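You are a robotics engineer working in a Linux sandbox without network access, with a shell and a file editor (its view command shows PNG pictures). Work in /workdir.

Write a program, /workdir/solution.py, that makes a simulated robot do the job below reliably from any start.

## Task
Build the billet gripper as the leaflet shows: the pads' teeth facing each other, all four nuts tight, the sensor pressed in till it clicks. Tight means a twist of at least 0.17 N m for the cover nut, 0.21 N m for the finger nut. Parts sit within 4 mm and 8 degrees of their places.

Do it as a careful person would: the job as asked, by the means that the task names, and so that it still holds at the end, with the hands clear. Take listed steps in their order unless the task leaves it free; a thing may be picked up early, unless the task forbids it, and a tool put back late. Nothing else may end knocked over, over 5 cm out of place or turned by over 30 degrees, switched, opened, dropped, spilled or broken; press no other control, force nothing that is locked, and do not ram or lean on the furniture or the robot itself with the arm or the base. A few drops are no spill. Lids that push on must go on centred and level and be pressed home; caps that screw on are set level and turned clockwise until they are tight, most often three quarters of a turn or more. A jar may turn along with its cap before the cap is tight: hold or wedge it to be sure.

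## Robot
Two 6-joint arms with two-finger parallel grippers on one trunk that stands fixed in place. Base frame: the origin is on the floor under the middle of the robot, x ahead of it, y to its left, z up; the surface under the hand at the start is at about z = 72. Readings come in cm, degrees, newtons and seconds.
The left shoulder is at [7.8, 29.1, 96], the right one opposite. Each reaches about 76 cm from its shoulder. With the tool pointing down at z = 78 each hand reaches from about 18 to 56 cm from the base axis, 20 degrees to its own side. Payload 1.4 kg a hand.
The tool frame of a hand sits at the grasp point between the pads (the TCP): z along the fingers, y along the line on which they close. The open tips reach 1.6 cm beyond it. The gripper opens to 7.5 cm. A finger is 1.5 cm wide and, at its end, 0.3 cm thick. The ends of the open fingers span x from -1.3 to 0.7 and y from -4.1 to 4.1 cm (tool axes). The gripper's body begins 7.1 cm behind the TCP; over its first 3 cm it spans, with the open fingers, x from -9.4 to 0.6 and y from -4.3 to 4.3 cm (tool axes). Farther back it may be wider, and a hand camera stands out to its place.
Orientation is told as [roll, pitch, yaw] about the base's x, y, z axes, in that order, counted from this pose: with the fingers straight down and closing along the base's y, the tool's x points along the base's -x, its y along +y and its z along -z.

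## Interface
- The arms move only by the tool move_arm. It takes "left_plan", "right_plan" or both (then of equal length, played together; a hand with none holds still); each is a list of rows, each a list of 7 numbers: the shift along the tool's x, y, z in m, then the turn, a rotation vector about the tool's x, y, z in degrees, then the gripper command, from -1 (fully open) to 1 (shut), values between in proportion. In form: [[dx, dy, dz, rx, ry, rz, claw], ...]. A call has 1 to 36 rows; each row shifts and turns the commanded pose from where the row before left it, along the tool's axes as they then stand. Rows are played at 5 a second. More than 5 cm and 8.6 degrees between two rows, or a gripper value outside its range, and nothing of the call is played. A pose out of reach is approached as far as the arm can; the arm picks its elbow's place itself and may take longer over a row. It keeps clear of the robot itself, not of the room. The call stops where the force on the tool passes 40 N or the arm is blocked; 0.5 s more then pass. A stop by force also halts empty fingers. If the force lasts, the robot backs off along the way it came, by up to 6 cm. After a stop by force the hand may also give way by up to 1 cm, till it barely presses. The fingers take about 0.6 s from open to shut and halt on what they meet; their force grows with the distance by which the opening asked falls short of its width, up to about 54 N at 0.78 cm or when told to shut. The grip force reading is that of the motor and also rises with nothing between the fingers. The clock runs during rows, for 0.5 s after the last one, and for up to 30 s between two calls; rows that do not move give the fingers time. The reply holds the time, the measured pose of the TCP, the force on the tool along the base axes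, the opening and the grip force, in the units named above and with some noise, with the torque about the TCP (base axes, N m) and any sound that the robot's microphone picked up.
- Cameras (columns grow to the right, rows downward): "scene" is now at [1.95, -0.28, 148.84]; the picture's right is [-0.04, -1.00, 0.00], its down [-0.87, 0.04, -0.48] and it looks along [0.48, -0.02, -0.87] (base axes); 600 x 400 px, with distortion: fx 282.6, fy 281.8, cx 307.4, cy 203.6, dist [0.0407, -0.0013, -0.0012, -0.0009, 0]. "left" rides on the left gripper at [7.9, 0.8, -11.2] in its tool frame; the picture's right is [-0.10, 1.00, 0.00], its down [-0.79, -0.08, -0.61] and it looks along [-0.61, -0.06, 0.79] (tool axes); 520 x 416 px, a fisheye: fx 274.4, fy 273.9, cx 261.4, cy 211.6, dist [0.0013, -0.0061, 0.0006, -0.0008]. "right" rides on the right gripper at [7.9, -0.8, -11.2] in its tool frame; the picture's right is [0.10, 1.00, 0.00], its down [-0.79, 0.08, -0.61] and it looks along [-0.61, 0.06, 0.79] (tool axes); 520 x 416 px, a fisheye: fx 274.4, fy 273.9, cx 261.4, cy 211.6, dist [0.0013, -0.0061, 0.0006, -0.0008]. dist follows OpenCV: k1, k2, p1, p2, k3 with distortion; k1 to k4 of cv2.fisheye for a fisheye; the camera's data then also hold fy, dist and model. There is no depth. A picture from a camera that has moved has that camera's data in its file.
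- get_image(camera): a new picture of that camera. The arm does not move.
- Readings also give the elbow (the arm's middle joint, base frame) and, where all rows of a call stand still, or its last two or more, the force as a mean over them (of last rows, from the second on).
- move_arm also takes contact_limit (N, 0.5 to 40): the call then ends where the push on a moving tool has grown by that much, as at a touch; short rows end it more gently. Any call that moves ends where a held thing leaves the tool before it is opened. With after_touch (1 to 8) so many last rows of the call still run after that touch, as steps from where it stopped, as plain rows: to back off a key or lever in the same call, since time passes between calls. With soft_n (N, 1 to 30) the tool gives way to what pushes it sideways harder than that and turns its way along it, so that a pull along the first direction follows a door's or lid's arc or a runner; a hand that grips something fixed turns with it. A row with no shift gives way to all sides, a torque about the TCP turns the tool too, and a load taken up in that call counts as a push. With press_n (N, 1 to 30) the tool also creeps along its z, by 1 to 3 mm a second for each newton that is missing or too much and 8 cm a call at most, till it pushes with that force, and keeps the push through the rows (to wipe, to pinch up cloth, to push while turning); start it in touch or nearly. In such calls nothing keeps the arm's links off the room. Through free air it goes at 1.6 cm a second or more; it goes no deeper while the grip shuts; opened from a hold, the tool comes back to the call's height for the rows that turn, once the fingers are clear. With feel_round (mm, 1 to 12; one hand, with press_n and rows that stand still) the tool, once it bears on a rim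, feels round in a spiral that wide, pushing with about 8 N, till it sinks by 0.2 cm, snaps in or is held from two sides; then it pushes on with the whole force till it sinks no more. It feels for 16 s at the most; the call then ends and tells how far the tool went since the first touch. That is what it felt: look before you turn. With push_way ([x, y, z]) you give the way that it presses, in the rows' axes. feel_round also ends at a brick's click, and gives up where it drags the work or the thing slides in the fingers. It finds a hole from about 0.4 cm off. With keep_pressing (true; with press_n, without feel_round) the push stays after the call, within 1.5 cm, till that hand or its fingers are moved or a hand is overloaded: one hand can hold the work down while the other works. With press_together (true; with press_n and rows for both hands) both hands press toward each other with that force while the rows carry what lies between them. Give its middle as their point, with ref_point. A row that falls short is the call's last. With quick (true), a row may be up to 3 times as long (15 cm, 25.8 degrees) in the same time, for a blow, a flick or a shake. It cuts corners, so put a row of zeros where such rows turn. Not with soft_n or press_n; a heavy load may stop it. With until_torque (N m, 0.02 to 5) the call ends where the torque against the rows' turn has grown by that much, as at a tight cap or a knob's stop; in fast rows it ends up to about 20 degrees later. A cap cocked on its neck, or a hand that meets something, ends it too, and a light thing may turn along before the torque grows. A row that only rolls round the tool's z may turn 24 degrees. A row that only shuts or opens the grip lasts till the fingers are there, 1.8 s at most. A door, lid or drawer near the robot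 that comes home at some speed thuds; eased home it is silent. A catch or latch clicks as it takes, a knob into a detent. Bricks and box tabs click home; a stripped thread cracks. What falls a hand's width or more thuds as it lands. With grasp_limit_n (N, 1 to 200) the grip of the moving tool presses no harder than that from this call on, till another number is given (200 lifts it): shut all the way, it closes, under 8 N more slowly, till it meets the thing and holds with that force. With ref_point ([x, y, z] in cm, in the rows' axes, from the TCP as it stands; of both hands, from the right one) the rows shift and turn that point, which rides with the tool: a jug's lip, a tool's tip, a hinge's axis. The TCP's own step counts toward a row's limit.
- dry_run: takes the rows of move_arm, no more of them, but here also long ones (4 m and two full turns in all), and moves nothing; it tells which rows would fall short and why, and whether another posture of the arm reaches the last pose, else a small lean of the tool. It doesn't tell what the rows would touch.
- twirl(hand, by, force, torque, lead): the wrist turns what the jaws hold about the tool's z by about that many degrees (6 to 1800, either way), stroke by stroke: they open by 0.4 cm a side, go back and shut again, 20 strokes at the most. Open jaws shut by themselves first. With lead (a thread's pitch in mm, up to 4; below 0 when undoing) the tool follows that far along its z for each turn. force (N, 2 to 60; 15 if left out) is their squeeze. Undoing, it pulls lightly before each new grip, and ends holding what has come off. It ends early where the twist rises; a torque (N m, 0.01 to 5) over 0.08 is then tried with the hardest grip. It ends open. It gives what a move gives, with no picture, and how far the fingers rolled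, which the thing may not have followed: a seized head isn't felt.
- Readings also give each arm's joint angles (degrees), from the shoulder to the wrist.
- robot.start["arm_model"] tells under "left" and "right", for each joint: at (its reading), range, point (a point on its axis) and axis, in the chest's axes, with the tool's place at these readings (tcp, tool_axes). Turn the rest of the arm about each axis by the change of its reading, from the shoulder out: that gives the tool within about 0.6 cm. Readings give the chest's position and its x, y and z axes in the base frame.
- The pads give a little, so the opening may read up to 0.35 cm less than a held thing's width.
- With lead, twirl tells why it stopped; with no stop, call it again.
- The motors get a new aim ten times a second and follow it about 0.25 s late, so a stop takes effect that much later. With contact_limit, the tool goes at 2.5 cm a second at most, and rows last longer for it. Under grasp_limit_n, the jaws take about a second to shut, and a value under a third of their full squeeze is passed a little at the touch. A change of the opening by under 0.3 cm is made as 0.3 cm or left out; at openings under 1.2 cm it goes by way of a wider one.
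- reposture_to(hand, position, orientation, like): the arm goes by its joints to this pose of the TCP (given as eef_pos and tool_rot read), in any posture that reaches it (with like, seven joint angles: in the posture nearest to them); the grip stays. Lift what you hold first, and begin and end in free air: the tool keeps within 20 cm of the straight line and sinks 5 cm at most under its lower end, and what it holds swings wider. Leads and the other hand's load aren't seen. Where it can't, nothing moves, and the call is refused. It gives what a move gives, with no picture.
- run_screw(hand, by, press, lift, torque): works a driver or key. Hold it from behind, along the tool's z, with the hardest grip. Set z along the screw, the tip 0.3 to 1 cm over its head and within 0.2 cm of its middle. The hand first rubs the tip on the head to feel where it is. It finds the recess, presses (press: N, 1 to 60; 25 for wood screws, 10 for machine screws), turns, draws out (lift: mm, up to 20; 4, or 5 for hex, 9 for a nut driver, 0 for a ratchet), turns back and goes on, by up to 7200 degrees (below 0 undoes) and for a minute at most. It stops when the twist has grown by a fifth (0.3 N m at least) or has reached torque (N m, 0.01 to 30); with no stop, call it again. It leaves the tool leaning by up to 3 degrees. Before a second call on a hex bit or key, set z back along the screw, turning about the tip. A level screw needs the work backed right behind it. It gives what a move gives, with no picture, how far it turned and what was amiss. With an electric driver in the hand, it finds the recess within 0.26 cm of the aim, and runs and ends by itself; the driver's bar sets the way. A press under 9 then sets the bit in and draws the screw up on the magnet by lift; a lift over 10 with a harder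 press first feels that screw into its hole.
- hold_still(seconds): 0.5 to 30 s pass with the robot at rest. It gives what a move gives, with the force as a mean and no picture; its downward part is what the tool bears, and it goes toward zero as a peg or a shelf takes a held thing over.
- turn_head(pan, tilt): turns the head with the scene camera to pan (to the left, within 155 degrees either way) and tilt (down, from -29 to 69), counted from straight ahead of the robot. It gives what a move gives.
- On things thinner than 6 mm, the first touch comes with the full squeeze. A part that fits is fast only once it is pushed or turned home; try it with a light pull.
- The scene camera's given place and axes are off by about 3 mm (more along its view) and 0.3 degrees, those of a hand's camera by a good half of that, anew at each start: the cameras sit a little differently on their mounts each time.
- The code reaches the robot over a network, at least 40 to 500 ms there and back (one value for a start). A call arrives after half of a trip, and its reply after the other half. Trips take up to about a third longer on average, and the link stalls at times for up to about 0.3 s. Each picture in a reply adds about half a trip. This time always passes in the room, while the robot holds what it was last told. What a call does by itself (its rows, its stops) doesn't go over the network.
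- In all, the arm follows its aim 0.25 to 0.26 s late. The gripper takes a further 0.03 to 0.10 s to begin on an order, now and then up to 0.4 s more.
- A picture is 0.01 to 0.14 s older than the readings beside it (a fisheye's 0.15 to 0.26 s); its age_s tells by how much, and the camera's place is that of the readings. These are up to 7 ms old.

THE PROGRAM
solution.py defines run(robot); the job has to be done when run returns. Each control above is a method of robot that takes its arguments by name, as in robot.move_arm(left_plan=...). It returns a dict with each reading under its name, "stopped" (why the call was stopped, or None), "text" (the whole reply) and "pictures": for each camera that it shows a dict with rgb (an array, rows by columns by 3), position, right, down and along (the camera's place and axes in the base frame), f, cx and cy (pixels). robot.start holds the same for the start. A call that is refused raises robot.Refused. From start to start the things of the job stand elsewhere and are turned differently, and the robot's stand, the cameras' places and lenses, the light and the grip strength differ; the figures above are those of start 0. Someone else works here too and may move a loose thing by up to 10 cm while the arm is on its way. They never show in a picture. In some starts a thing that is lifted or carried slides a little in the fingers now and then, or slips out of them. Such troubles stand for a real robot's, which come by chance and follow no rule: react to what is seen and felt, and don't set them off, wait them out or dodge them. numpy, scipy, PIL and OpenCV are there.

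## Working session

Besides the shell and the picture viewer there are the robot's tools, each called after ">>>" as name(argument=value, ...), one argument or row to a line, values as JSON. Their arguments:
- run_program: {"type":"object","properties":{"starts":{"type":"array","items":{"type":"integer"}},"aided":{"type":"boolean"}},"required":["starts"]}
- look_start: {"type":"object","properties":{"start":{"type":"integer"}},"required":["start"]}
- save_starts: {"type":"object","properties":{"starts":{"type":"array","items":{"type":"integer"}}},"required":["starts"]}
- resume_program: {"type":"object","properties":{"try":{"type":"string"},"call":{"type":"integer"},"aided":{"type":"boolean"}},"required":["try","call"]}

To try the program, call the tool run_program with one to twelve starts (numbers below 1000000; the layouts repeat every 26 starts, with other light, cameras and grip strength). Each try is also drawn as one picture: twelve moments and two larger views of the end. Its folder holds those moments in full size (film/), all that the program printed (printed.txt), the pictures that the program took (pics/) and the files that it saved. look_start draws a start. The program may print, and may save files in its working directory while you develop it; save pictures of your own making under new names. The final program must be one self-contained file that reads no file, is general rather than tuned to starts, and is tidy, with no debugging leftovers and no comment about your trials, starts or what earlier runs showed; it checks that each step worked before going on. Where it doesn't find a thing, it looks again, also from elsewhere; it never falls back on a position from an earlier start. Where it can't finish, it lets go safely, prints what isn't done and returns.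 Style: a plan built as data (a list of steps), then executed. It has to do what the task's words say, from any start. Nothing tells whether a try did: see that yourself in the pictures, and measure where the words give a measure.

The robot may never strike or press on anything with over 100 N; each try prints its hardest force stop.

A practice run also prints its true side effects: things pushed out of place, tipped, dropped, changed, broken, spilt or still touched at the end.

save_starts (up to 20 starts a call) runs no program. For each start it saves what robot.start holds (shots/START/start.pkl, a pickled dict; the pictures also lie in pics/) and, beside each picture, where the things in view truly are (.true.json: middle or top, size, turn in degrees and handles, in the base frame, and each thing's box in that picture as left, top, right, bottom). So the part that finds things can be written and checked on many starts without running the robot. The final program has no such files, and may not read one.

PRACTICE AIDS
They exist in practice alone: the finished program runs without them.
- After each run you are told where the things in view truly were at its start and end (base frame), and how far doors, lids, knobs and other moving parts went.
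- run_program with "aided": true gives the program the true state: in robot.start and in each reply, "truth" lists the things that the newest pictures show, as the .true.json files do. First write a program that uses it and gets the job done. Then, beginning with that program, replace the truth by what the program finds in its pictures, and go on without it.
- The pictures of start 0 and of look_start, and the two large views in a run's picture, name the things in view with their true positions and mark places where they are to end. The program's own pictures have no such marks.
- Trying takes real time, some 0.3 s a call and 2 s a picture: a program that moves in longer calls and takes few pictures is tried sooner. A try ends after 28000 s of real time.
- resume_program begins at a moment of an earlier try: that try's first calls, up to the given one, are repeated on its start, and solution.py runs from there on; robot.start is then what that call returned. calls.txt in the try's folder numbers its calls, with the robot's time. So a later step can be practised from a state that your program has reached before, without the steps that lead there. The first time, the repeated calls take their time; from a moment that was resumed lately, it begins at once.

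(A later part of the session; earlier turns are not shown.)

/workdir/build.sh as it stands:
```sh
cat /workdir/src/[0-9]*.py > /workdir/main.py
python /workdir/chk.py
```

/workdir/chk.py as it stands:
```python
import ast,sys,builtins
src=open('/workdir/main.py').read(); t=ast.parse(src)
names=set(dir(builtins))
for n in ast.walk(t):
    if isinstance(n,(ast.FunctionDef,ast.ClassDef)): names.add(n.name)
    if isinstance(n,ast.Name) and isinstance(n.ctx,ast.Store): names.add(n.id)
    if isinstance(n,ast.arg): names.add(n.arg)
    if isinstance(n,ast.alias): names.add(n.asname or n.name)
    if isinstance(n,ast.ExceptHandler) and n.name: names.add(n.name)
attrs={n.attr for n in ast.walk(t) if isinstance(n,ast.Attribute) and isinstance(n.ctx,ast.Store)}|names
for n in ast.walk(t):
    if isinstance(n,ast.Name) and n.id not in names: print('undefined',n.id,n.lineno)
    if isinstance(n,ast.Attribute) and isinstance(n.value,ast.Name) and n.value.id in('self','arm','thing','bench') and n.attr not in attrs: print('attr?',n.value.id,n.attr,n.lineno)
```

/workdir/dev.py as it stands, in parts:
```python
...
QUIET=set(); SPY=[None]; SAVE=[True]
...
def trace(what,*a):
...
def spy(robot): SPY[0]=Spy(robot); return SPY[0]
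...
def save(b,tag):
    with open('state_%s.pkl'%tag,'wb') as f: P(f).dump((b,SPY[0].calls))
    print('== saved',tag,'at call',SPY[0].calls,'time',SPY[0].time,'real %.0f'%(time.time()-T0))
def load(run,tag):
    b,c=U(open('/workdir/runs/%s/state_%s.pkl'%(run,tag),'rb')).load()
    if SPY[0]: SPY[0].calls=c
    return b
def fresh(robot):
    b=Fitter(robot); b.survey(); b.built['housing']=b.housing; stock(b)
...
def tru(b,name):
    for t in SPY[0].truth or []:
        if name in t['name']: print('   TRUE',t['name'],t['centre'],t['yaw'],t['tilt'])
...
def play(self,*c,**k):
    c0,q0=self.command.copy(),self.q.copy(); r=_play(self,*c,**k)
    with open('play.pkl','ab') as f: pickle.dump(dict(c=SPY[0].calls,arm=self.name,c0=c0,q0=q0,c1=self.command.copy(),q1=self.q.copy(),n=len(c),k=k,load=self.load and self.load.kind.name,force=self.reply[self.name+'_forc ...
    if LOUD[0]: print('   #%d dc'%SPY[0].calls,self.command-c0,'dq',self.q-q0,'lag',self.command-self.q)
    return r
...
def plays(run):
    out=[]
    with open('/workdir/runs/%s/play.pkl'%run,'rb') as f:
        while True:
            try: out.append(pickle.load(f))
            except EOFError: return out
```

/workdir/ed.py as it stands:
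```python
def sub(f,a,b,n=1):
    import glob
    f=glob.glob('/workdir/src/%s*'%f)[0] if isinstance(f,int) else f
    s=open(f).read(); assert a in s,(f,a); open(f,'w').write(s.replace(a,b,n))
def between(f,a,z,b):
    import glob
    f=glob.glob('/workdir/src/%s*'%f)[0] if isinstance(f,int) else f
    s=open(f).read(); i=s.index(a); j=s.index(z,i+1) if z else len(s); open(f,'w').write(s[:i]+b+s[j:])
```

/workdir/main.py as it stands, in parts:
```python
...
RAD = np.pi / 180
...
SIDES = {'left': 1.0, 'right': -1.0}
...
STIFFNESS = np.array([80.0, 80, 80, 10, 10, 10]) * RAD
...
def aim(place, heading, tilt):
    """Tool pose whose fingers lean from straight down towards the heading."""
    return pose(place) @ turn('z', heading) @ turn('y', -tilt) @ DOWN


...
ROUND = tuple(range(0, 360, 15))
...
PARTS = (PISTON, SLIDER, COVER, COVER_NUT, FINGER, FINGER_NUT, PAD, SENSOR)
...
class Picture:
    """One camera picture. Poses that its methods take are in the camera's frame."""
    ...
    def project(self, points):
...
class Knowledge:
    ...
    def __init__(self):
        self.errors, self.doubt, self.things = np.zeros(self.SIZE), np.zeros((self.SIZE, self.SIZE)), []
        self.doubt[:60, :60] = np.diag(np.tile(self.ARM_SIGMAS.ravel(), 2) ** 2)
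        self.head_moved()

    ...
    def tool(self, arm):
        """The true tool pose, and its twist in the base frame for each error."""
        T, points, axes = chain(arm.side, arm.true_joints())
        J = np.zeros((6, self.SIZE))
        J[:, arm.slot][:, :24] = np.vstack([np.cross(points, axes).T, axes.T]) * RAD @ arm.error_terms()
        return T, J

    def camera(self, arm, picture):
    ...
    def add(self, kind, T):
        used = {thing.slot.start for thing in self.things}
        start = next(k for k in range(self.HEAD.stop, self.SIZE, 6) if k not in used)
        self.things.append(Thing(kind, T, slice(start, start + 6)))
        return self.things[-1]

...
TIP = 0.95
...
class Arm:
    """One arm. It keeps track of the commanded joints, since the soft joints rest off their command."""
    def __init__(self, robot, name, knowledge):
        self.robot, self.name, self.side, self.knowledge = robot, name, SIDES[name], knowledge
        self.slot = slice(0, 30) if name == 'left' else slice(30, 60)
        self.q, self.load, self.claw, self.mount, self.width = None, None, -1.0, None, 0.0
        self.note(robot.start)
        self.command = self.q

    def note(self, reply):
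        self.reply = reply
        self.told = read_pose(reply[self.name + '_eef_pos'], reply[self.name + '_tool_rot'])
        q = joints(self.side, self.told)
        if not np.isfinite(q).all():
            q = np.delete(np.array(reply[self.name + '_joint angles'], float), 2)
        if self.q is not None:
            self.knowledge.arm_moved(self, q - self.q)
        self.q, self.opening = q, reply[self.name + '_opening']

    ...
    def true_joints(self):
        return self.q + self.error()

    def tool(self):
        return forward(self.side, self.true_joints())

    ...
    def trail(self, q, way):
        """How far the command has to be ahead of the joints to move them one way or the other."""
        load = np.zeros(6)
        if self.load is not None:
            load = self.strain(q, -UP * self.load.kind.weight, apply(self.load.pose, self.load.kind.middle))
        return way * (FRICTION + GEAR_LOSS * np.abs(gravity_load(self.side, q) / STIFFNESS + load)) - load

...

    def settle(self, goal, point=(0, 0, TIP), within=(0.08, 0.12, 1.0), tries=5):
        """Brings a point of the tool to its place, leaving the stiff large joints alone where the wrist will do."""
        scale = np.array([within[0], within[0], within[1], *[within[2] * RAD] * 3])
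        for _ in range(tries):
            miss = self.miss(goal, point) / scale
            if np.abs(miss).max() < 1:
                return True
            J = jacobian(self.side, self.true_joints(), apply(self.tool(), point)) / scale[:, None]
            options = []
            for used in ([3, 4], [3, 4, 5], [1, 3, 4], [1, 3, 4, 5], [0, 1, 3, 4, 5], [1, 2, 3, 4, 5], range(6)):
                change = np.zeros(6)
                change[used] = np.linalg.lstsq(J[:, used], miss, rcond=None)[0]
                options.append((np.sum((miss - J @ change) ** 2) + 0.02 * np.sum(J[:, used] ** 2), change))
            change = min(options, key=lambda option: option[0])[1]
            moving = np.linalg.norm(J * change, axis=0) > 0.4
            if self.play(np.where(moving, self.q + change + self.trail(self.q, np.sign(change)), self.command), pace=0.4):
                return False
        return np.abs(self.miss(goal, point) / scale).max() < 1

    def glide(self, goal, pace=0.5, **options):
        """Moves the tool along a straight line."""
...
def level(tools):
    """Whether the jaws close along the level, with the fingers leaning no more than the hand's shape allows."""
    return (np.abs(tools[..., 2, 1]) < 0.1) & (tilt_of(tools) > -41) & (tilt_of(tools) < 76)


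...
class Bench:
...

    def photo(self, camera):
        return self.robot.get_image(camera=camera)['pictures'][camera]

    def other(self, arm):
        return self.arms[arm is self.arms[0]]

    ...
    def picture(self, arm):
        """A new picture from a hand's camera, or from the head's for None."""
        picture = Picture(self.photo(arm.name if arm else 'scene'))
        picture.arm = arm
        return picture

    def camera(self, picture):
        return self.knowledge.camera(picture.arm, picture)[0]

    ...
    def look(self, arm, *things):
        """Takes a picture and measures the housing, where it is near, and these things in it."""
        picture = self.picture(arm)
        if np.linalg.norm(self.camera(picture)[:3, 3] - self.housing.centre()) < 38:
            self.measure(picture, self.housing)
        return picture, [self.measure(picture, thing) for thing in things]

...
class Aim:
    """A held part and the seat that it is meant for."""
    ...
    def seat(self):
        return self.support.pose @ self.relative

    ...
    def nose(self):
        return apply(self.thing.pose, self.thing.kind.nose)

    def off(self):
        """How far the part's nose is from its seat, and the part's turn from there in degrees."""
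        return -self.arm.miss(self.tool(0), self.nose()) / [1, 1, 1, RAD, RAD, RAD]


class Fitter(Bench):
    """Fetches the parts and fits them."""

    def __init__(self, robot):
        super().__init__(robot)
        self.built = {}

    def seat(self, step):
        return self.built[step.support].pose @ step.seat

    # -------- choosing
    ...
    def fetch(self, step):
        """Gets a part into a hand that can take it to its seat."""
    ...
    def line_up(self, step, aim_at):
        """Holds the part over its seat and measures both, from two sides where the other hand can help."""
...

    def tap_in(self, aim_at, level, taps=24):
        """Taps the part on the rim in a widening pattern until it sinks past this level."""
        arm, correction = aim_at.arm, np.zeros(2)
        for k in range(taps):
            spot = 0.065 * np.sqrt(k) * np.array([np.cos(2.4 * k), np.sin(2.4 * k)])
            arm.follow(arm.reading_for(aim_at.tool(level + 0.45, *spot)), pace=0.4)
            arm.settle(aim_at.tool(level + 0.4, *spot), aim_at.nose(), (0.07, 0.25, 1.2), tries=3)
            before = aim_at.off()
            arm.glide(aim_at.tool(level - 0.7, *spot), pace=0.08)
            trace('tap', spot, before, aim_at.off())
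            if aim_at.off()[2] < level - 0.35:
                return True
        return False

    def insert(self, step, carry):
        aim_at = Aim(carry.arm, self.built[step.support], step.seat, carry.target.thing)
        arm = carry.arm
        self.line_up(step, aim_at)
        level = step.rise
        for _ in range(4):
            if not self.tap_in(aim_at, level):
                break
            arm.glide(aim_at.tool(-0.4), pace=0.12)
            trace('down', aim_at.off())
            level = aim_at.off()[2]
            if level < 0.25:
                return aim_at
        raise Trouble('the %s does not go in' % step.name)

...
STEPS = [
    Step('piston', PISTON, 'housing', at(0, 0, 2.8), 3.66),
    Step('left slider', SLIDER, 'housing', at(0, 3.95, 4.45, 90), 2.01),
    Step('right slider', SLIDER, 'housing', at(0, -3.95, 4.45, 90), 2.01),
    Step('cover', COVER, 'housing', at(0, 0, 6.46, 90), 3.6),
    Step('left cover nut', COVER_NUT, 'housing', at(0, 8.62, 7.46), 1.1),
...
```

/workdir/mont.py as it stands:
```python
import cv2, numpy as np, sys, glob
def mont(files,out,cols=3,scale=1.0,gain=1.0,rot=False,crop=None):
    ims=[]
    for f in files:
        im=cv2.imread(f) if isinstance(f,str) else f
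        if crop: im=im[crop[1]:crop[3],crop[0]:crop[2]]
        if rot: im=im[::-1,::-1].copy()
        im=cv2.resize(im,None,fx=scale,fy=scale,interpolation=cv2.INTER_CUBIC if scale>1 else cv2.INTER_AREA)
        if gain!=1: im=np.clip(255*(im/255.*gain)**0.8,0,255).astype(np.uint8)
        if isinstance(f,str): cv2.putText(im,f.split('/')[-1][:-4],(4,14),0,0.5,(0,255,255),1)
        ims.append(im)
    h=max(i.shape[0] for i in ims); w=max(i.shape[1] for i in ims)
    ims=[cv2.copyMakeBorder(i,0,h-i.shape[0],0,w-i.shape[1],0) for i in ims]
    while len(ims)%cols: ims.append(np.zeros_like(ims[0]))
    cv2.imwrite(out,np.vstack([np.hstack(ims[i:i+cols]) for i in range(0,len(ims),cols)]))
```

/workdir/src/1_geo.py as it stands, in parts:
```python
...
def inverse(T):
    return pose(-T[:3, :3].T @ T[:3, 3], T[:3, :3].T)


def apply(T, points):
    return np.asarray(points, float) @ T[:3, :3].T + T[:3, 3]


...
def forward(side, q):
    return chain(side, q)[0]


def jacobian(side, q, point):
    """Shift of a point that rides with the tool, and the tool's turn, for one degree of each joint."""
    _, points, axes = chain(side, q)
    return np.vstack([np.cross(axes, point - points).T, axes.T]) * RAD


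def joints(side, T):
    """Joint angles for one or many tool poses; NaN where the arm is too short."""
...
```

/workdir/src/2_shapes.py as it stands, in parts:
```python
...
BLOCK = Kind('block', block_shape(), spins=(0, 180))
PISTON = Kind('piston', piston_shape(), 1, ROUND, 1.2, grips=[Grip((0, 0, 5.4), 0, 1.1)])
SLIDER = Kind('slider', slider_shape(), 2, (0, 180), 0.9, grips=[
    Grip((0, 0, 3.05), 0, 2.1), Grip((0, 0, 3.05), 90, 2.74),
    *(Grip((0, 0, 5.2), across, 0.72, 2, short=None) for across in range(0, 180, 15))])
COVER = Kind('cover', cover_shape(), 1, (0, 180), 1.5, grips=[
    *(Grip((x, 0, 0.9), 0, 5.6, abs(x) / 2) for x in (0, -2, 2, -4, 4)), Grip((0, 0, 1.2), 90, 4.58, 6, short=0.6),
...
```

```bash
cd /workdir && grep -v " sees " runs/017_start0/printed.txt | head -50 | cut -c1-200; grep "sees" runs/017_start0/printed.txt | awk '$NF>3.0' ; cat > t11.py <<'E'
from dev import *
L=[e for r in sys.argv[1:] for e in plays(r)]
for name in [None]+[k.name for k in PARTS]:
    A=[];y=[]
    for e in L:
        if e['load']!=name or e['k'].get('wait')!=2 or e['n']==0: continue
        s=SIDES[e['arm']]; q=e['q1']; dq=q-e['q0']; lag=e['c1']-q
        if q[2]<50: continue
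        u=jacobian(s,q,apply(forward(s,q),(0,0,TIP)))[2]/(100*RAD*STIFFNESS)
        A.append(np.r_[u[1:4]]); y.append(np.r_[lag[1:4],dq[1:4],q[1:4]])
    if A and name:
        print(name)
        for a,b in list(zip(A,y))[:7]: print('  per N',a,'lag',b[:3],'dq',b[3:6].round(0),'q',b[6:].round(0))
E
python t11.py 017_start0
```

```text
#39 carry piston left 0.57 final Grip(point=(0, 0, 5.4), across=0, width=1.1, cost=0, skew=0, short=0) 30.0 29.99
#48 pick miss [-0.   -0.04  0.03 -0.21  0.28 -0.14]
#49 closed 1.1 1.1
#53 hover [0.04 0.29 4.72 0.18 0.28 0.22]
#55 witness [0.04 0.28 4.71 0.33 0.53 0.23]
#56 lower [-0.16  0.33  3.9   0.3   0.65  0.09]
#57 own [-0.15  0.35  3.88  0.35  0.66  0.12]
#58 witness [-0.13  0.34  3.87  0.37  0.72  0.13]
#61 tap [0. 0.] [-0.03 -0.    3.82 -0.47  0.19 -0.07] [-0.03  0.12  2.85  0.06 -0.01  0.11]
#62 down [ 0.09 -0.13  0.02 -0.47 -0.28 -0.01]
   TRUE wedge piston [50.9, -1.0, 78.2] 118.0 0
[-0.04  0.07  2.75 -0.   -0.   -0.52]
== saved 1 at call 66 time 108.4 real 19
#66 carry left slider right 2.26 final Grip(point=(0, 0, 3.05), across=90, width=2.74, cost=0, skew=0, short=0) 30.0 29.99
#79 pick miss [ 0.19  0.01  0.19  0.42 -0.44 -0.03]
#80 closed 2.74 2.74
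#85 hover [-0.43 -0.44  2.15 -0.56  2.04  0.81]
#87 witness [-0.24 -0.44  2.05 -0.55  1.93  0.77]
#88 lower [-0.23 -0.39  2.11 -0.58  0.95  0.06]
#89 own [-0.23 -0.41  2.08 -0.62  0.94  0.27]
#90 witness [-0.21 -0.41  2.07 -0.66  0.86  0.26]
#95 tap [0. 0.] [-0.33 -0.17  2.04 -0.02  1.14  0.01] [-0.15 -0.18  2.   -0.13  0.64  0.12]
#100 tap [-0.05  0.04] [-0.22 -0.03  2.22  0.14  0.83  0.21] [ 0.01 -0.11  1.78  0.01  0.15  0.02]
#105 tap [ 0.01 -0.09] [-0.19 -0.1   2.07  0.1   0.88  0.23] [-0.19 -0.08  2.04  0.03  0.34  0.21]
#110 tap [0.07 0.09] [-0.2   0.16  2.1   0.33  1.01  0.35] [-0.18  0.23  2.1  -0.04  0.32  0.43]
#115 tap [-0.13 -0.02] [-0.19 -0.22  2.07 -0.29  0.42 -0.13] [-0.17 -0.21  2.03 -0.14  0.32  0.06]
#120 tap [ 0.12 -0.08] [-0.06 -0.17  2.18 -0.54  0.33 -0.01] [ 0.06 -0.1   1.17 -0.39  0.2   0.03]
#121 down [ 0.22 -0.12  0.07 -0.29 -0.15 -0.09]
   TRUE jaw slider [50.8, 3.0, 79.4] -90.0 0
   TRUE jaw slider [72.5, -29.4, 74.8] -133.0 0
[-0.02  3.99  4.43  0.   -0.   -1.57]
== saved 2 at call 125 time 178.0 real 52
#125 carry right slider right 8.01 relay Grip(point=(0, 0, 5.2), across=135, width=0.72, cost=2, skew=0, short=None) 50.0 50.0
#135 pick miss [ 0.13 -0.01  0.44  0.38 -0.31 -0.08]
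#136 closed 0.66 0.72
#145 carry right slider right 0.6 final Grip(point=(0, 0, 3.05), across=90, width=2.74, cost=0, skew=0, short=0) 20.0 19.98
#156 pick miss [ 0.26  0.05  0.19 -0.51 -0.66 -0.1 ]
#157 closed 2.74 2.74
#161 hover [-0.38 -0.45  2.47 -0.87  1.23 -0.28]
#163 witness [-0.32 -0.45  2.42 -0.87  1.16 -0.28]
#164 lower [-0.12 -0.17  2.36 -0.17  0.87 -0.15]
#165 own [-0.12 -0.18  2.36 -0.23  0.85 -0.13]
#166 witness [-0.11 -0.17  2.35 -0.21  0.81 -0.14]
#171 tap [0. 0.] [-0.45 -0.01  2.03  0.16  1.37  0.21] [-0.4  -0.08  2.05  0.1   1.27  0.08]
#176 tap [-0.05  0.04] [-0.41 -0.11  2.06 -0.03  1.24  0.03] [-0.34 -0.12  2.03  0.01  0.97  0.04]
#181 tap [ 0.01 -0.09] [-0.07 -0.22  2.25  0.05  0.64 -0.23] [-0.04 -0.13  1.1  -0.11  0.59 -0.07]
#182 down [-0.06 -0.03  0.05 -0.    0.33  0.09]
   TRUE jaw slider [50.8, 3.0, 79.4] -90.0 0
   TRUE jaw slider [50.8, -5.0, 79.4] -90.0 0
[ 0.05 -4.06  4.48 -0.    0.   -1.56]
  #45 l sees piston q0.69 n106 blur 1.6 surprise 3.1
  #138 r sees slider(held) q0.67 n208 blur 2.0 surprise 4.7
  #147 r sees housing q0.72 n360 blur 1.1 surprise 3.6
  #186 r sees housing q0.69 n584 blur 1.1 surprise 3.7
  #188 l sees cover q0.73 n391 blur 13.0 surprise 3.9
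  #190 l sees cover q0.77 n251 blur 2.0 surprise 4.4
  #193 l sees cover q0.78 n248 blur 0.7 surprise 4.0
  #200 l sees cover(held) q0.72 n264 blur 2.8 surprise 3.5
  #205 r sees housing q0.69 n507 blur 1.1 surprise 3.5
piston
  per N [-0.25 -0.19 -0.47] lag [-1.06 -0.97 -0.07] dq [-4. -1.  6.] q [ 20. 128.   4.]
  per N [-0.37 -0.23 -0.44] lag [ 0.37  0.13 -1.04] dq [ 29. -63.  35.] q [48. 66. 38.]
  per N [-0.37 -0.23 -0.45] lag [-1.45  0.04 -1.22] dq [-0.  2. -2.] q [48. 67. 36.]
slider
  per N [-0.27 -0.16 -0.17] lag [-1.79 -0.89 -0.15] dq [-3. -1.  5.] q [ 36. 107.  25.]
  per N [-0.38 -0.22 -0.33] lag [-0.15 -0.02 -0.77] dq [ 22. -52.  21.] q [58. 55. 46.]
  per N [-0.38 -0.22 -0.35] lag [-1.84  0.31 -1.3 ] dq [-1.  2. -1.] q [57. 57. 45.]
  per N [-0.45 -0.28 -0.86] lag [-3.11 -0.76 -1.78] dq [-1. -1.  5.] q [68. 55. 11.]
  per N [-0.25 -0.19 -0.84] lag [-0.17 -0.09 -3.05] dq [-51.  92. -40.] q [ 17. 147. -29.]
  per N [-0.26 -0.16 -0.14] lag [-2.13 -0.4  -0.28] dq [-2. -1.  5.] q [ 33. 110.  23.]
  per N [-0.35 -0.2  -0.16] lag [-0.42  0.76 -1.47] dq [ 20. -49.  27.] q [53. 61. 51.]
cover
  per N [-0.34 -0.19 -0.2 ] lag [-2.2  -0.8  -0.29] dq [-2. -0.  4.] q [57. 74. 35.]
  per N [-0.37 -0.21 -0.23] lag [ 0.4  -2.26  0.11] dq [  0. -21.  19.] q [57. 54. 54.]
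  per N [-0.37 -0.21 -0.24] lag [-1.76 -0.53 -1.24] dq [-0.  1. -1.] q [57. 55. 53.]
```

```bash
cd /workdir && python - <<'E'
from ed import *
sub(2,"(0, 180), 0.9, ","(0, 180), 2.5, ")
sub(2,"(0, 180), 1.5, ","(0, 180), 2.6, ")
sub(2,"1, ROUND, 1.2,","1, ROUND, 1.4,")
sub(4,'''            if self.play(np.where(moving, self.q + change + self.trail(self.q, np.sign(change)), self.command), pace=0.4):''','''            way = np.sign(change)
            lag = way * np.maximum(way * self.trail(self.q, way), way * (self.command - self.q))
            if self.play(np.where(moving, self.q + change + lag, self.command), pace=0.4):''')
E
cat >> dev.py <<'E'
_follow=Arm.follow
def follow(self,*r,**k):
    a=r[-2] if len(r)>1 else self.q; res=_follow(self,*r,**k)
    if r:
      with open('follow.pkl','ab') as f: pickle.dump(dict(c=SPY[0].calls,arm=self.name,a=a,b=r[-1],q=self.q,cmd=self.command,k=k,load=self.load and self.load.kind.name,com=None if self.load is None else apply(self.load.pose,self.load.kind.middle),by=sys._getframe(1).f_code.co_name+'/'+sys._getframe(2).f_code.co_name),f)
    return res
Arm.follow=follow
def logs(run,name):
    out=[]
    try:
      with open('/workdir/runs/%s/%s.pkl'%(run,name),'rb') as f:
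        while True: out.append(pickle.load(f))
    except (EOFError,FileNotFoundError): return out
def snap(b,a,name,point=None,r=70,k=4):
    p=b.picture(a); im=np.clip(255*(p.rgb[:,:,::-1]/255.*1.4)**0.75,0,255).astype(np.uint8)
    if point is not None:
        u=p.project(apply(inverse(b.camera(p)),point)); im=cv2.resize(cv2.getRectSubPix(im,(2*r,2*r),(float(u[0]),float(u[1]))),None,fx=k,fy=k,interpolation=cv2.INTER_CUBIC)
    cv2.imwrite('s_%s.png'%name,im[::-1,::-1] if a else im)
E
sh build.sh
cat > solution.py <<'E'
import sys; sys.path.insert(0,'/workdir')
from dev import *
def run(robot):
    robot=spy(robot); b=load('017_start0','4'); QUIET.add('housing'); s=STEPS[4]
    c=b.fetch(s); a=c.arm; aim=Aim(a,b.built[s.support],s.seat,c.target.thing); b.line_up(s,aim); b.extra=(c,aim); save(b,'over')
    w=b.other(a); P=apply(aim.seat(),(0,0,1)); snap(b,a,'0a',P); snap(b,w,'0w',P)
    a.settle(aim.tool(s.rise+.4),aim.nose(),(.05,.25,1)); print(aim.off())
    for h in (.6,0,-.6,-1.2):
        a.glide(aim.tool(h),pace=.1); print(h,aim.off(),a.command-a.q)
    snap(b,a,'1a',P); tru(b,'cover nut'); snap(b,w,'1w',P); save(b,'on')
E
```

```text
(no output)
```

>>> resume_program(
  try="017_start0",
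  call=218,
  aided=true,
)

```text
start 0: the program ran to its end; ended at 324 s after 27 calls; force stops 0; side effects: bg cover nut1 is still touched; picture: runs/018_start0/film.png
truly, at the start (base frame, cm): wedge piston middle [43.3, 30.2, 75.4], turned 148.0 degrees; cover plate middle [57.0, 30.2, 72.5], turned -58.0 degrees; jaw slider middle [47.1, -27.3, 74.8], turned -29.0 degrees; gripper finger middle [39.0, 17.6, 72.8], turned 94.0 degrees; toothed pad middle [33.6, -4.4, 72.8], turned -162.0 degrees; jaw slider middle [72.5, -29.4, 74.8], turned -133.0 degrees; gripper finger middle [40.1, 24.7, 72.8], turned -99.0 degrees; toothed pad middle [56.7, -36.6, 72.8], turned -154.0 degrees; cover nut middle [62.9, -18.6, 72.7], turned 8.0 degrees; finger nut middle [29.8, -33.5, 72.7], turned 145.0 degrees; cover nut middle [34.5, 11.5, 72.7], turned -35.0 degrees; finger nut middle [35.8, -32.0, 72.7], turned 116.0 degrees; jaw sensor middle [28.8, -19.5, 72.8], turned -141.0 degrees; short billet middle [39.8, -57.5, 73.6], turned -87.0 degrees; short billet middle [39.8, -66.0, 73.6], turned -94.0 degrees; short billet middle [52.8, -57.5, 73.6], turned 88.0 degrees
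truly, at the end (base frame, cm): wedge piston middle [50.9, -1.0, 78.2], turned 118.0 degrees; cover plate middle [50.8, -1.0, 79.1], turned -90.0 degrees; jaw slider middle [50.8, 3.0, 79.4], turned -90.0 degrees; gripper finger middle [39.0, 17.6, 72.8], turned 94.0 degrees; toothed pad middle [33.6, -4.4, 72.8], turned -162.0 degrees; jaw slider middle [50.8, -5.0, 79.4], turned -90.0 degrees; gripper finger middle [40.1, 24.7, 72.8], turned -99.0 degrees; toothed pad middle [56.7, -36.6, 72.8], turned -154.0 degrees; cover nut middle [62.9, -18.6, 72.7], turned 8.0 degrees; finger nut middle [29.8, -33.5, 72.7], turned 145.0 degrees; cover nut middle [50.6, 7.6, 81.3], turned -35.0 degrees; finger nut middle [35.8, -32.0, 72.7], turned 116.0 degrees; jaw sensor middle [28.8, -19.5, 72.8], turned -141.0 degrees; leaflet middle [80.4, -1.4, 85.3], turned -92.0 degrees
#218 carry left cover nut left 0.06 final Grip(point=(0, 0, 1.05), across=0, width=2.4, cost=0, skew=0, short=0) 20.0 19.96
  #220 l sees cover nut q0.72 n56 blur 10.3 surprise 0.7
  #222 l sees cover nut q0.70 n70 blur 1.9 surprise 0.6
  #225 l sees housing q0.74 n65 blur 0.6 surprise 5.1
  #225 l sees cover nut q0.71 n72 blur 1.8 surprise 2.3
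#227 pick miss [-0.06 -0.07 -0.02 -0.11  0.24 -0.05]
#228 closed 2.28 2.4
  #230 l sees cover nut(held) q0.57 n51 blur 1.5 surprise 0.7
  #232 l sees cover nut(held) q0.66 n51 blur 1.2 surprise 1.4
#232 hover [-0.42 -0.12  2.22  0.1   0.65 -0.29]
  #233 r sees housing q0.52 n317 blur 0.3 surprise 11.5
#233 witness [-0.42 -0.12  2.22  0.1   0.65 -0.29]
#234 lower [-0.26 -0.    1.64  0.25  0.4  -0.08]
  #235 l sees housing q0.72 n370 blur 0.7 surprise 3.6
  #235 l sees cover nut(held) q0.66 n51 blur 1.2 surprise 0.8
#235 own [-0.32 -0.06  1.62  0.16  0.68 -0.15]
  #236 r sees housing q0.51 n315 blur 0.3 surprise 11.4
#236 witness [-0.32 -0.06  1.62  0.16  0.68 -0.15]
== saved over at call 236 time 315.8 real 76
[-0.01  0.01  1.58  0.28 -0.1   0.13]
0.6 [-0.24  0.02  1.09  0.23  0.06 -0.  ] [-0.17  1.36  0.27 -1.18 -0.4  -0.16]
0 [-0.25 -0.02  1.1   0.23  0.06 -0.01] [-0.23  1.94  0.65 -2.22 -0.35 -0.19]
-0.6 [-0.29 -0.15  1.09  0.22  0.05 -0.12] [-0.36  2.35  1.31 -3.2  -0.33 -0.23]
-1.2 [-0.19 -0.04  1.1   0.12 -0.14 -0.01] [-0.22  2.99  1.58 -3.83 -0.31 -0.18]
   TRUE cover nut [62.9, -18.6, 72.7] 8.0 0
   TRUE cover nut [50.6, 7.6, 81.3] -35.0 1
== saved on at call 245 time 324.1 real 82
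```

```bash
cd /workdir && python -c "
from dev import *
for e in logs('018_start0','play'): print(e['c'],'dc',e['c1']-e['c0'],'dq',e['q1']-e['q0'],'lag',e['c1']-e['q1']) if e['c']>221 else 0
from mont import *
mont(sorted(glob.glob('runs/018_start0/s_*.png'))+['runs/018_start0/m/0233_housing.jpg','runs/018_start0/m/0235_housing.jpg'],'v/a.png',cols=3,scale=1)
"
```

```text
223 dc [ 0.    0.73  0.   -1.84  0.    0.  ] dq [ 0.12  1.22 -0.14 -1.37  0.04  0.01] lag [-0.16  0.65 -0.33 -0.41  0.01 -0.17]
224 dc [ 0.   -1.75  0.    1.02  0.76  0.  ] dq [ 0.02 -0.71  0.09  0.08  0.6   0.09] lag [-0.19 -0.39 -0.41  0.54  0.16 -0.27]
226 dc [-0.05  5.43  0.02 -4.53 -1.12 -0.07] dq [-0.15  4.18  0.04 -3.97 -0.61 -0.23] lag [-0.09  0.85 -0.43 -0.02 -0.35 -0.1 ]
227 dc [0.   0.42 0.   0.   0.87 0.  ] dq [-0.04  0.41 -0.07  0.07  0.15 -0.02] lag [-0.05  0.86 -0.37 -0.1   0.38 -0.08]
228 dc [0. 0. 0. 0. 0. 0.] dq [ 0.2  -0.01 -0.01 -0.07  0.14  0.09] lag [-0.24  0.87 -0.36 -0.02  0.24 -0.17]
229 dc [ 0.26 -6.35 -0.91  5.83 -0.15  0.15] dq [ 0.04 -4.72 -0.52  5.03 -0.07  0.03] lag [-0.02 -0.76 -0.75  0.77  0.16 -0.05]
231 dc [ -6.85  23.43 -58.37  36.64  -3.13  -6.76] dq [ -6.45  21.45 -57.58  36.59  -2.57  -6.29] lag [-0.43  1.22 -1.54  0.83 -0.4  -0.52]
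234 dc [ 0.01  0.03  2.52 -2.85  0.65  0.35] dq [-0.1   0.41  0.66 -1.17  0.1  -0.  ] lag [-0.31  0.84  0.32 -0.86  0.15 -0.17]
239 dc [ 0.    0.    0.   -0.57  0.84  0.  ] dq [-0.05 -0.06  0.33 -0.87  0.51  0.05] lag [-0.26  0.9  -0.   -0.56  0.47 -0.22]
240 dc [ 0.16  0.44  1.47 -1.7  -0.98  0.04] dq [ 0.07 -0.02  1.2  -1.08 -0.11 -0.03] lag [-0.17  1.36  0.27 -1.18 -0.4  -0.16]
241 dc [-0.01  0.64  0.32 -1.05  0.06  0.01] dq [ 0.04  0.06 -0.06 -0.    0.01  0.04] lag [-0.23  1.94  0.65 -2.22 -0.35 -0.19]
242 dc [ 0.01  0.49  0.64 -1.03  0.03  0.01] dq [ 0.15  0.08 -0.02 -0.06  0.02  0.04] lag [-0.36  2.35  1.31 -3.2  -0.33 -0.23]
243 dc [-0.01  0.51  0.58 -1.02  0.01 -0.  ] dq [-0.16 -0.12  0.3  -0.38 -0.02 -0.05] lag [-0.22  2.99  1.58 -3.83 -0.31 -0.18]
```

View /workdir/v/a.png

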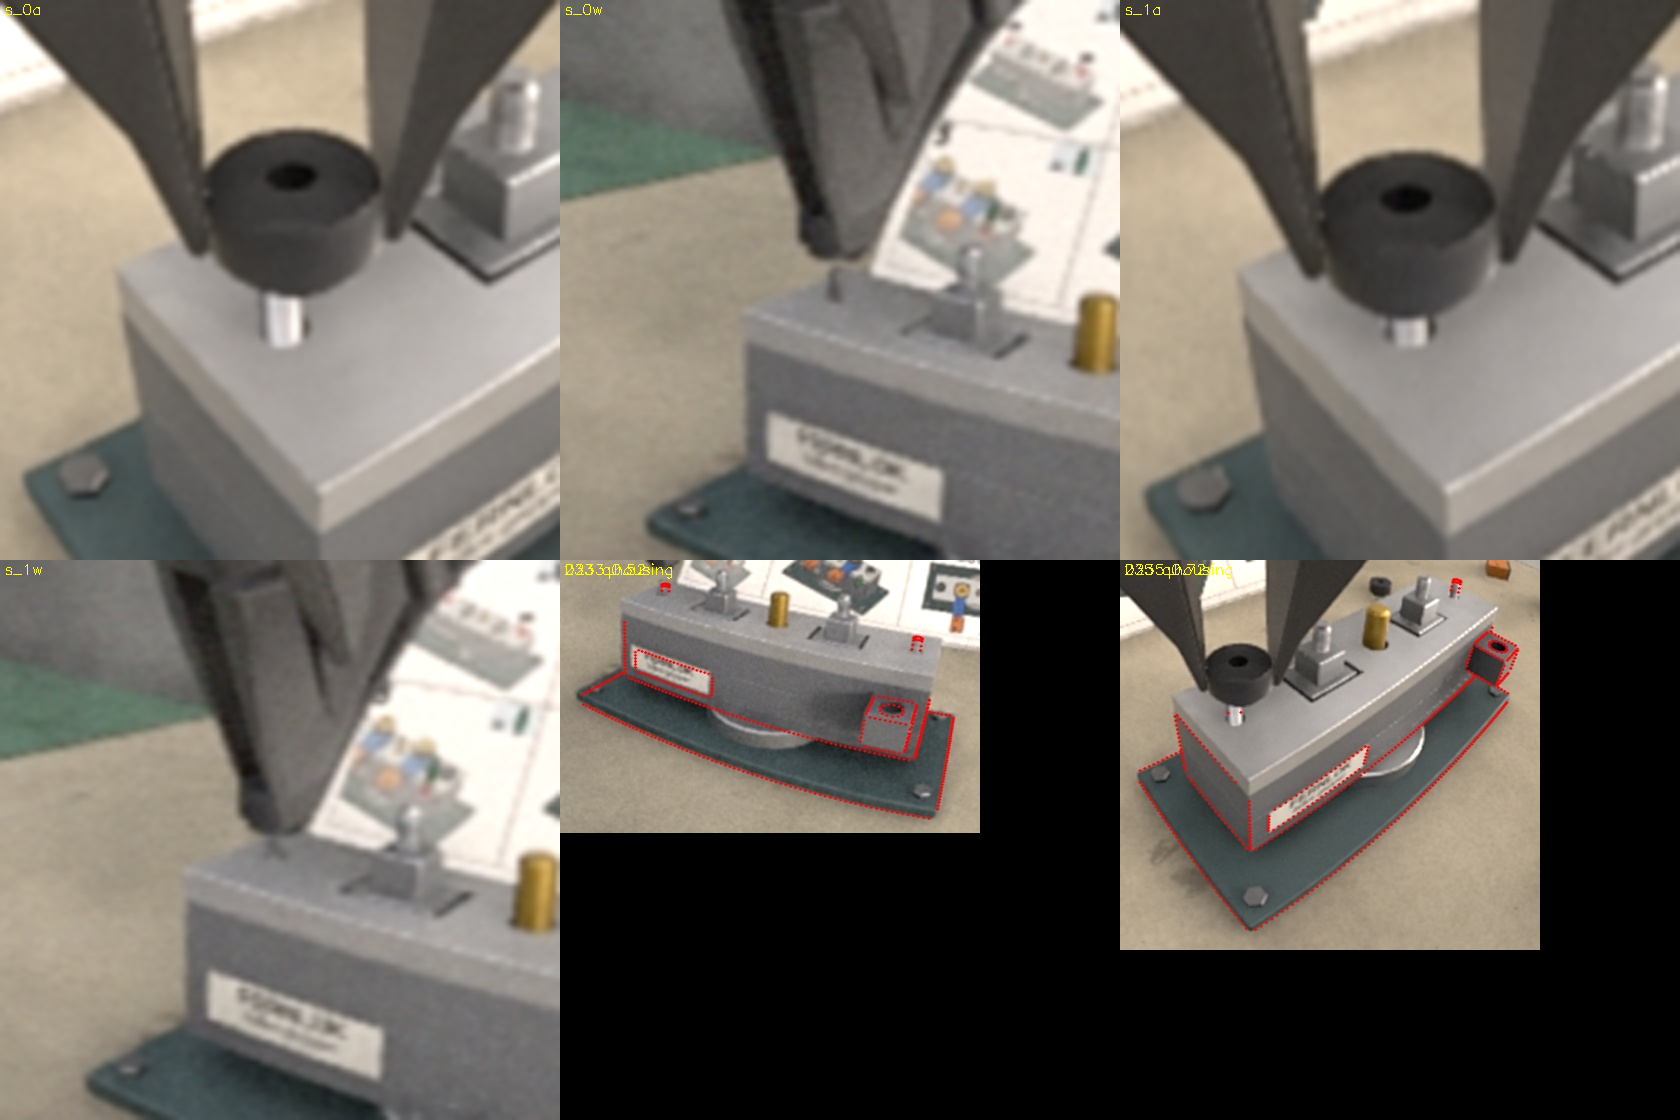

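```bash
cd /workdir && python - <<'E'
from ed import *
between(6,"    def photo(","    def other(","")
sub(6,'''        picture = Picture(self.photo(arm.name if arm else 'scene'))
''','''        camera = arm.name if arm else 'scene'
        reply = self.robot.get_image(camera=camera)
        for each in self.arms:
            each.note(reply)
        picture = Picture(reply['pictures'][camera])
''')
sub(7,'''

class Fitter(Bench):''','''
    def arc(self, level):
        """If the shoulder alone lowers the part to a level: its turn, the part's x, y and heading there,
        and how these follow the wrist's three joints."""
        J = jacobian(self.arm.side, self.arm.true_joints(), apply(self.arm.tool(), self.nose()))
        J[3:] /= RAD
        off, slope = self.off(), J[:, 1] / J[2, 1]
        return ((level - off[2]) / J[2, 1], (off + slope * (level - off[2]))[[0, 1, 5]],
                (J - np.outer(slope, J[2]))[[0, 1, 5], 3:])

    def steer(self, level, spot):
        """Turns the wrist until the shoulder's arc would take the part to this spot of the level."""
        arm = self.arm
        within = np.array([0.05, 0.05, 99 if self.thing.kind.spins == ROUND else 5 / self.thing.kind.size.max()])
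        for k in range(5):
            _, landing, J = self.arc(level)
            miss, J = (np.r_[spot, 0] - landing) / within, J / within[:, None]
            if np.linalg.norm(miss) < 1 + 0.2 * k:
                return
            used = [0, 1, 2] if abs(miss[2]) > 0.7 else [0, 1]
            change = np.zeros(6)
            change[3:][used] = np.linalg.lstsq(J[:, used], miss, rcond=None)[0]
            change[3:] *= np.linalg.norm(J * change[3:], axis=0) > 0.6
            arm.nudge(change)

    def swing(self, level, pace=0.1):
        """Takes the part to a level with the shoulder, the wrist resting in the middle of its friction."""
        arm, change = self.arm, np.zeros(6)
        change[1] = self.arc(level)[0]
        taut = np.where([0, 1, 0, 1, 1, 1], arm.q + arm.trail(arm.q, np.sign(change)), arm.command)
        arm.play(taut, pace=1)
        arm.play(taut + change, pace=pace)


class Fitter(Bench):''')
between(7,"    def tap_in(","    def insert(",'''    def tap_in(self, aim_at, level, taps=24):
        """Taps the part on the rim in a widening pattern until it sinks past this level."""
        arm = aim_at.arm
        arm.settle(aim_at.tool(level + 0.6), aim_at.nose(), (0.25, 0.3, 0.8), tries=2)
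        arm.play(arm.q + arm.trail(arm.q, 0))
        for k in range(taps):
            spot = 0.06 * np.sqrt(k) * np.array([np.cos(2.4 * k), np.sin(2.4 * k)])
            for _ in range(3):
                if aim_at.off()[2] < level + 0.25:
                    aim_at.swing(level + 0.6, 1)
            aim_at.steer(level, spot)
            before = aim_at.arc(level)[1]
            aim_at.swing(level - 0.8)
            trace('tap', spot, before, aim_at.arc(level)[1], aim_at.off())
            if aim_at.off()[2] < level - 0.3:
                return True
        return False

''')
sub(4,'''            moving = np.linalg.norm(J * change, axis=0) > 0.4
            way = np.sign(change)
            lag = way * np.maximum(way * self.trail(self.q, way), way * (self.command - self.q))
            if self.play(np.where(moving, self.q + change + lag, self.command), pace=0.4):
''','''            if self.nudge(change * (np.linalg.norm(J * change, axis=0) > 0.4)):
''')
sub(4,"    def settle(",'''    def nudge(self, change):
        """Turns some joints a little, and leaves the commands of the others as they are."""
        way = np.sign(change)
        lag = way * np.maximum(way * self.trail(self.q, 0.8 * way), way * (self.command - self.q))
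        return self.play(np.where(way, self.q + change + lag, self.command), pace=0.4)

    def settle(''')
sub(7,'''        arm.play(taut, pace=1)
        arm.play(taut + change, pace=pace)
''','''        rows = 1 + int(abs(change[1]) / pace)
        arm.play(*(taut + change * k / rows for k in range(rows + 1)))
''')
sub(7,"def swing(self, level, pace=0.1):","def swing(self, level, pace=0.4):")
E
sh build.sh
cat > solution.py <<'E'
import sys; sys.path.insert(0,'/workdir')
from dev import *
def run(robot):
    robot=spy(robot); b=load('018_start0','over'); s=STEPS[4]; c,aim=b.extra; a=c.arm; w=b.other(a); P=apply(aim.seat(),(0,0,1))
    q=w.q.copy(); b.look(w); print(w.q-q)
    print(b.tap_in(aim,s.rise,8))
    for h in (0,-.6):
        a.glide(aim.tool(h),pace=.1); print(h,aim.off(),a.command-a.q)
    snap(b,a,'1a',P); tru(b,'cover nut'); snap(b,w,'1w',P); save(b,'on')
E
```

```text
(no output)
```

>>> resume_program(
  try="018_start0",
  call=236,
  aided=true,
)

```text
start 0: the program crashed; ended at 316 s after 1 calls; force stops 0; side effects: bg cover nut1 is still touched; bg cover nut1 does not stay where it was left; picture: runs/019_start0/film.png
truly, at the start (base frame, cm): wedge piston middle [43.3, 30.2, 75.4], turned 148.0 degrees; cover plate middle [57.0, 30.2, 72.5], turned -58.0 degrees; jaw slider middle [47.1, -27.3, 74.8], turned -29.0 degrees; gripper finger middle [39.0, 17.6, 72.8], turned 94.0 degrees; toothed pad middle [33.6, -4.4, 72.8], turned -162.0 degrees; jaw slider middle [72.5, -29.4, 74.8], turned -133.0 degrees; gripper finger middle [40.1, 24.7, 72.8], turned -99.0 degrees; toothed pad middle [56.7, -36.6, 72.8], turned -154.0 degrees; cover nut middle [62.9, -18.6, 72.7], turned 8.0 degrees; finger nut middle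 [29.8, -33.5, 72.7], turned 145.0 degrees; cover nut middle [34.5, 11.5, 72.7], turned -35.0 degrees; finger nut middle [35.8, -32.0, 72.7], turned 116.0 degrees; jaw sensor middle [28.8, -19.5, 72.8], turned -141.0 degrees; short billet middle [39.8, -57.5, 73.6], turned -87.0 degrees; short billet middle [39.8, -66.0, 73.6], turned -94.0 degrees; short billet middle [52.8, -57.5, 73.6], turned 88.0 degrees
truly, at the end (base frame, cm): wedge piston middle [50.9, -1.0, 78.2], turned 118.0 degrees; cover plate middle [50.8, -1.0, 79.1], turned -90.0 degrees; jaw slider middle [50.8, 3.0, 79.4], turned -90.0 degrees; gripper finger middle [39.0, 17.6, 72.8], turned 94.0 degrees; toothed pad middle [33.6, -4.4, 72.8], turned -162.0 degrees; jaw slider middle [50.8, -5.0, 79.4], turned -90.0 degrees; gripper finger middle [40.1, 24.7, 72.8], turned -99.0 degrees; toothed pad middle [56.7, -36.6, 72.8], turned -154.0 degrees; cover nut middle [62.9, -18.6, 72.7], turned 8.0 degrees; finger nut middle [29.8, -33.5, 72.7], turned 145.0 degrees; cover nut middle [50.5, 7.5, 81.8], turned -35.0 degrees; jaw sensor middle [28.8, -19.5, 72.8], turned -141.0 degrees; leaflet middle [80.4, -1.4, 85.3], turned -92.0 degrees
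Traceback (most recent call last):
  File "solution.py", line 5, in run
    q=w.q.copy(); b.look(w); print(w.q-q)
                  ~~~~~~^^^
  File "/workdir/main.py", line 1283, in look
    picture = self.picture(arm)
  File "/workdir/main.py", line 1230, in picture
    each.note(reply)
    ~~~~~~~~~^^^^^^^
  File "/workdir/main.py", line 884, in note
    self.told = read_pose(reply[self.name + '_eef_pos'], reply[self.name + '_tool_rot'])
                          ~~~~~^^^^^^^^^^^^^^^^^^^^^^^^
KeyError: 'left_eef_pos'
```

```bash
cd /workdir && python - <<'E'
from ed import *
sub(6,'''        reply = self.robot.get_image(camera=camera)
        for each in self.arms:
            each.note(reply)
        picture = Picture(reply['pictures'][camera])
''','''        picture = Picture(self.robot.get_image(camera=camera)['pictures'][camera])
''')
sub(4,'''        self.note(robot.start)
''','''        self.read(robot.start)
        knowledge.arms.append(self)
''')
sub(4,'''    def note(self, reply):
''','''    def note(self, reply):
        for arm in self.knowledge.arms:
            arm.read(reply)

    def read(self, reply):
''')
sub(4,"self.errors, self.doubt, self.things = np.zeros(self.SIZE), np.zeros((self.SIZE, self.SIZE)), []","self.errors, self.doubt, self.things, self.arms = np.zeros(self.SIZE), np.zeros((self.SIZE, self.SIZE)), [], []")
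sub('/workdir/dev.py',"    if SPY[0]: SPY[0].calls=c\n","    if SPY[0]: SPY[0].calls=c\n    b.knowledge.arms=b.arms\n")
E
sh build.sh; sed -i 's/q=w.q.copy(); b.look(w)/q=w.q.copy(); a.play(wait=1); b.look(w)/' solution.py
```

```text
(no output)
```

>>> resume_program(
  try="018_start0",
  call=236,
  aided=true,
)

```text
start 0: the program ran to its end; ended at 324 s after 10 calls; force stops 0; side effects: bg cover nut1 is still touched; picture: runs/020_start0/film.png
truly, at the start (base frame, cm): wedge piston middle [43.3, 30.2, 75.4], turned 148.0 degrees; cover plate middle [57.0, 30.2, 72.5], turned -58.0 degrees; jaw slider middle [47.1, -27.3, 74.8], turned -29.0 degrees; gripper finger middle [39.0, 17.6, 72.8], turned 94.0 degrees; toothed pad middle [33.6, -4.4, 72.8], turned -162.0 degrees; jaw slider middle [72.5, -29.4, 74.8], turned -133.0 degrees; gripper finger middle [40.1, 24.7, 72.8], turned -99.0 degrees; toothed pad middle [56.7, -36.6, 72.8], turned -154.0 degrees; cover nut middle [62.9, -18.6, 72.7], turned 8.0 degrees; finger nut middle [29.8, -33.5, 72.7], turned 145.0 degrees; cover nut middle [34.5, 11.5, 72.7], turned -35.0 degrees; finger nut middle [35.8, -32.0, 72.7], turned 116.0 degrees; jaw sensor middle [28.8, -19.5, 72.8], turned -141.0 degrees; short billet middle [39.8, -57.5, 73.6], turned -87.0 degrees; short billet middle [39.8, -66.0, 73.6], turned -94.0 degrees; short billet middle [52.8, -57.5, 73.6], turned 88.0 degrees
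truly, at the end (base frame, cm): wedge piston middle [50.9, -1.0, 78.2], turned 118.0 degrees; cover plate middle [50.8, -1.0, 79.1], turned -90.0 degrees; jaw slider middle [50.8, 3.0, 79.4], turned -90.0 degrees; gripper finger middle [39.0, 17.6, 72.8], turned 94.0 degrees; toothed pad middle [33.6, -4.4, 72.8], turned -162.0 degrees; jaw slider middle [50.8, -5.0, 79.4], turned -90.0 degrees; gripper finger middle [40.1, 24.7, 72.8], turned -99.0 degrees; toothed pad middle [56.7, -36.6, 72.8], turned -154.0 degrees; cover nut middle [62.9, -18.6, 72.7], turned 8.0 degrees; finger nut middle [29.8, -33.5, 72.7], turned 145.0 degrees; cover nut middle [50.8, 7.6, 80.9], turned -35.0 degrees; finger nut middle [35.8, -32.0, 72.7], turned 116.0 degrees; jaw sensor middle [28.8, -19.5, 72.8], turned -141.0 degrees; leaflet middle [80.4, -1.4, 85.3], turned -92.0 degrees
  #238 r sees housing q0.70 n321 blur 0.3 surprise 1.5
[-0.07  0.18  0.18 -0.05 -0.09 -0.07]
#242 tap [0. 0.] [0.03 0.04 0.17] [ 0.08 -0.06  0.17] [-0.02 -0.    0.73  0.71  0.11  0.17]
True
0 [-0.03 -0.02  0.69  0.25  0.07  0.1 ] [-0.19  0.57  1.34 -1.93 -0.64 -0.28]
-0.6 [-0.06 -0.12  0.73  0.17 -0.27  0.03] [-0.24  1.77  1.28 -2.33 -0.45 -0.24]
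   TRUE cover nut [62.9, -18.6, 72.7] 8.0 0
   TRUE cover nut [50.8, 7.6, 80.9] -35.0 0
== saved on at call 246 time 323.9 real 5
```

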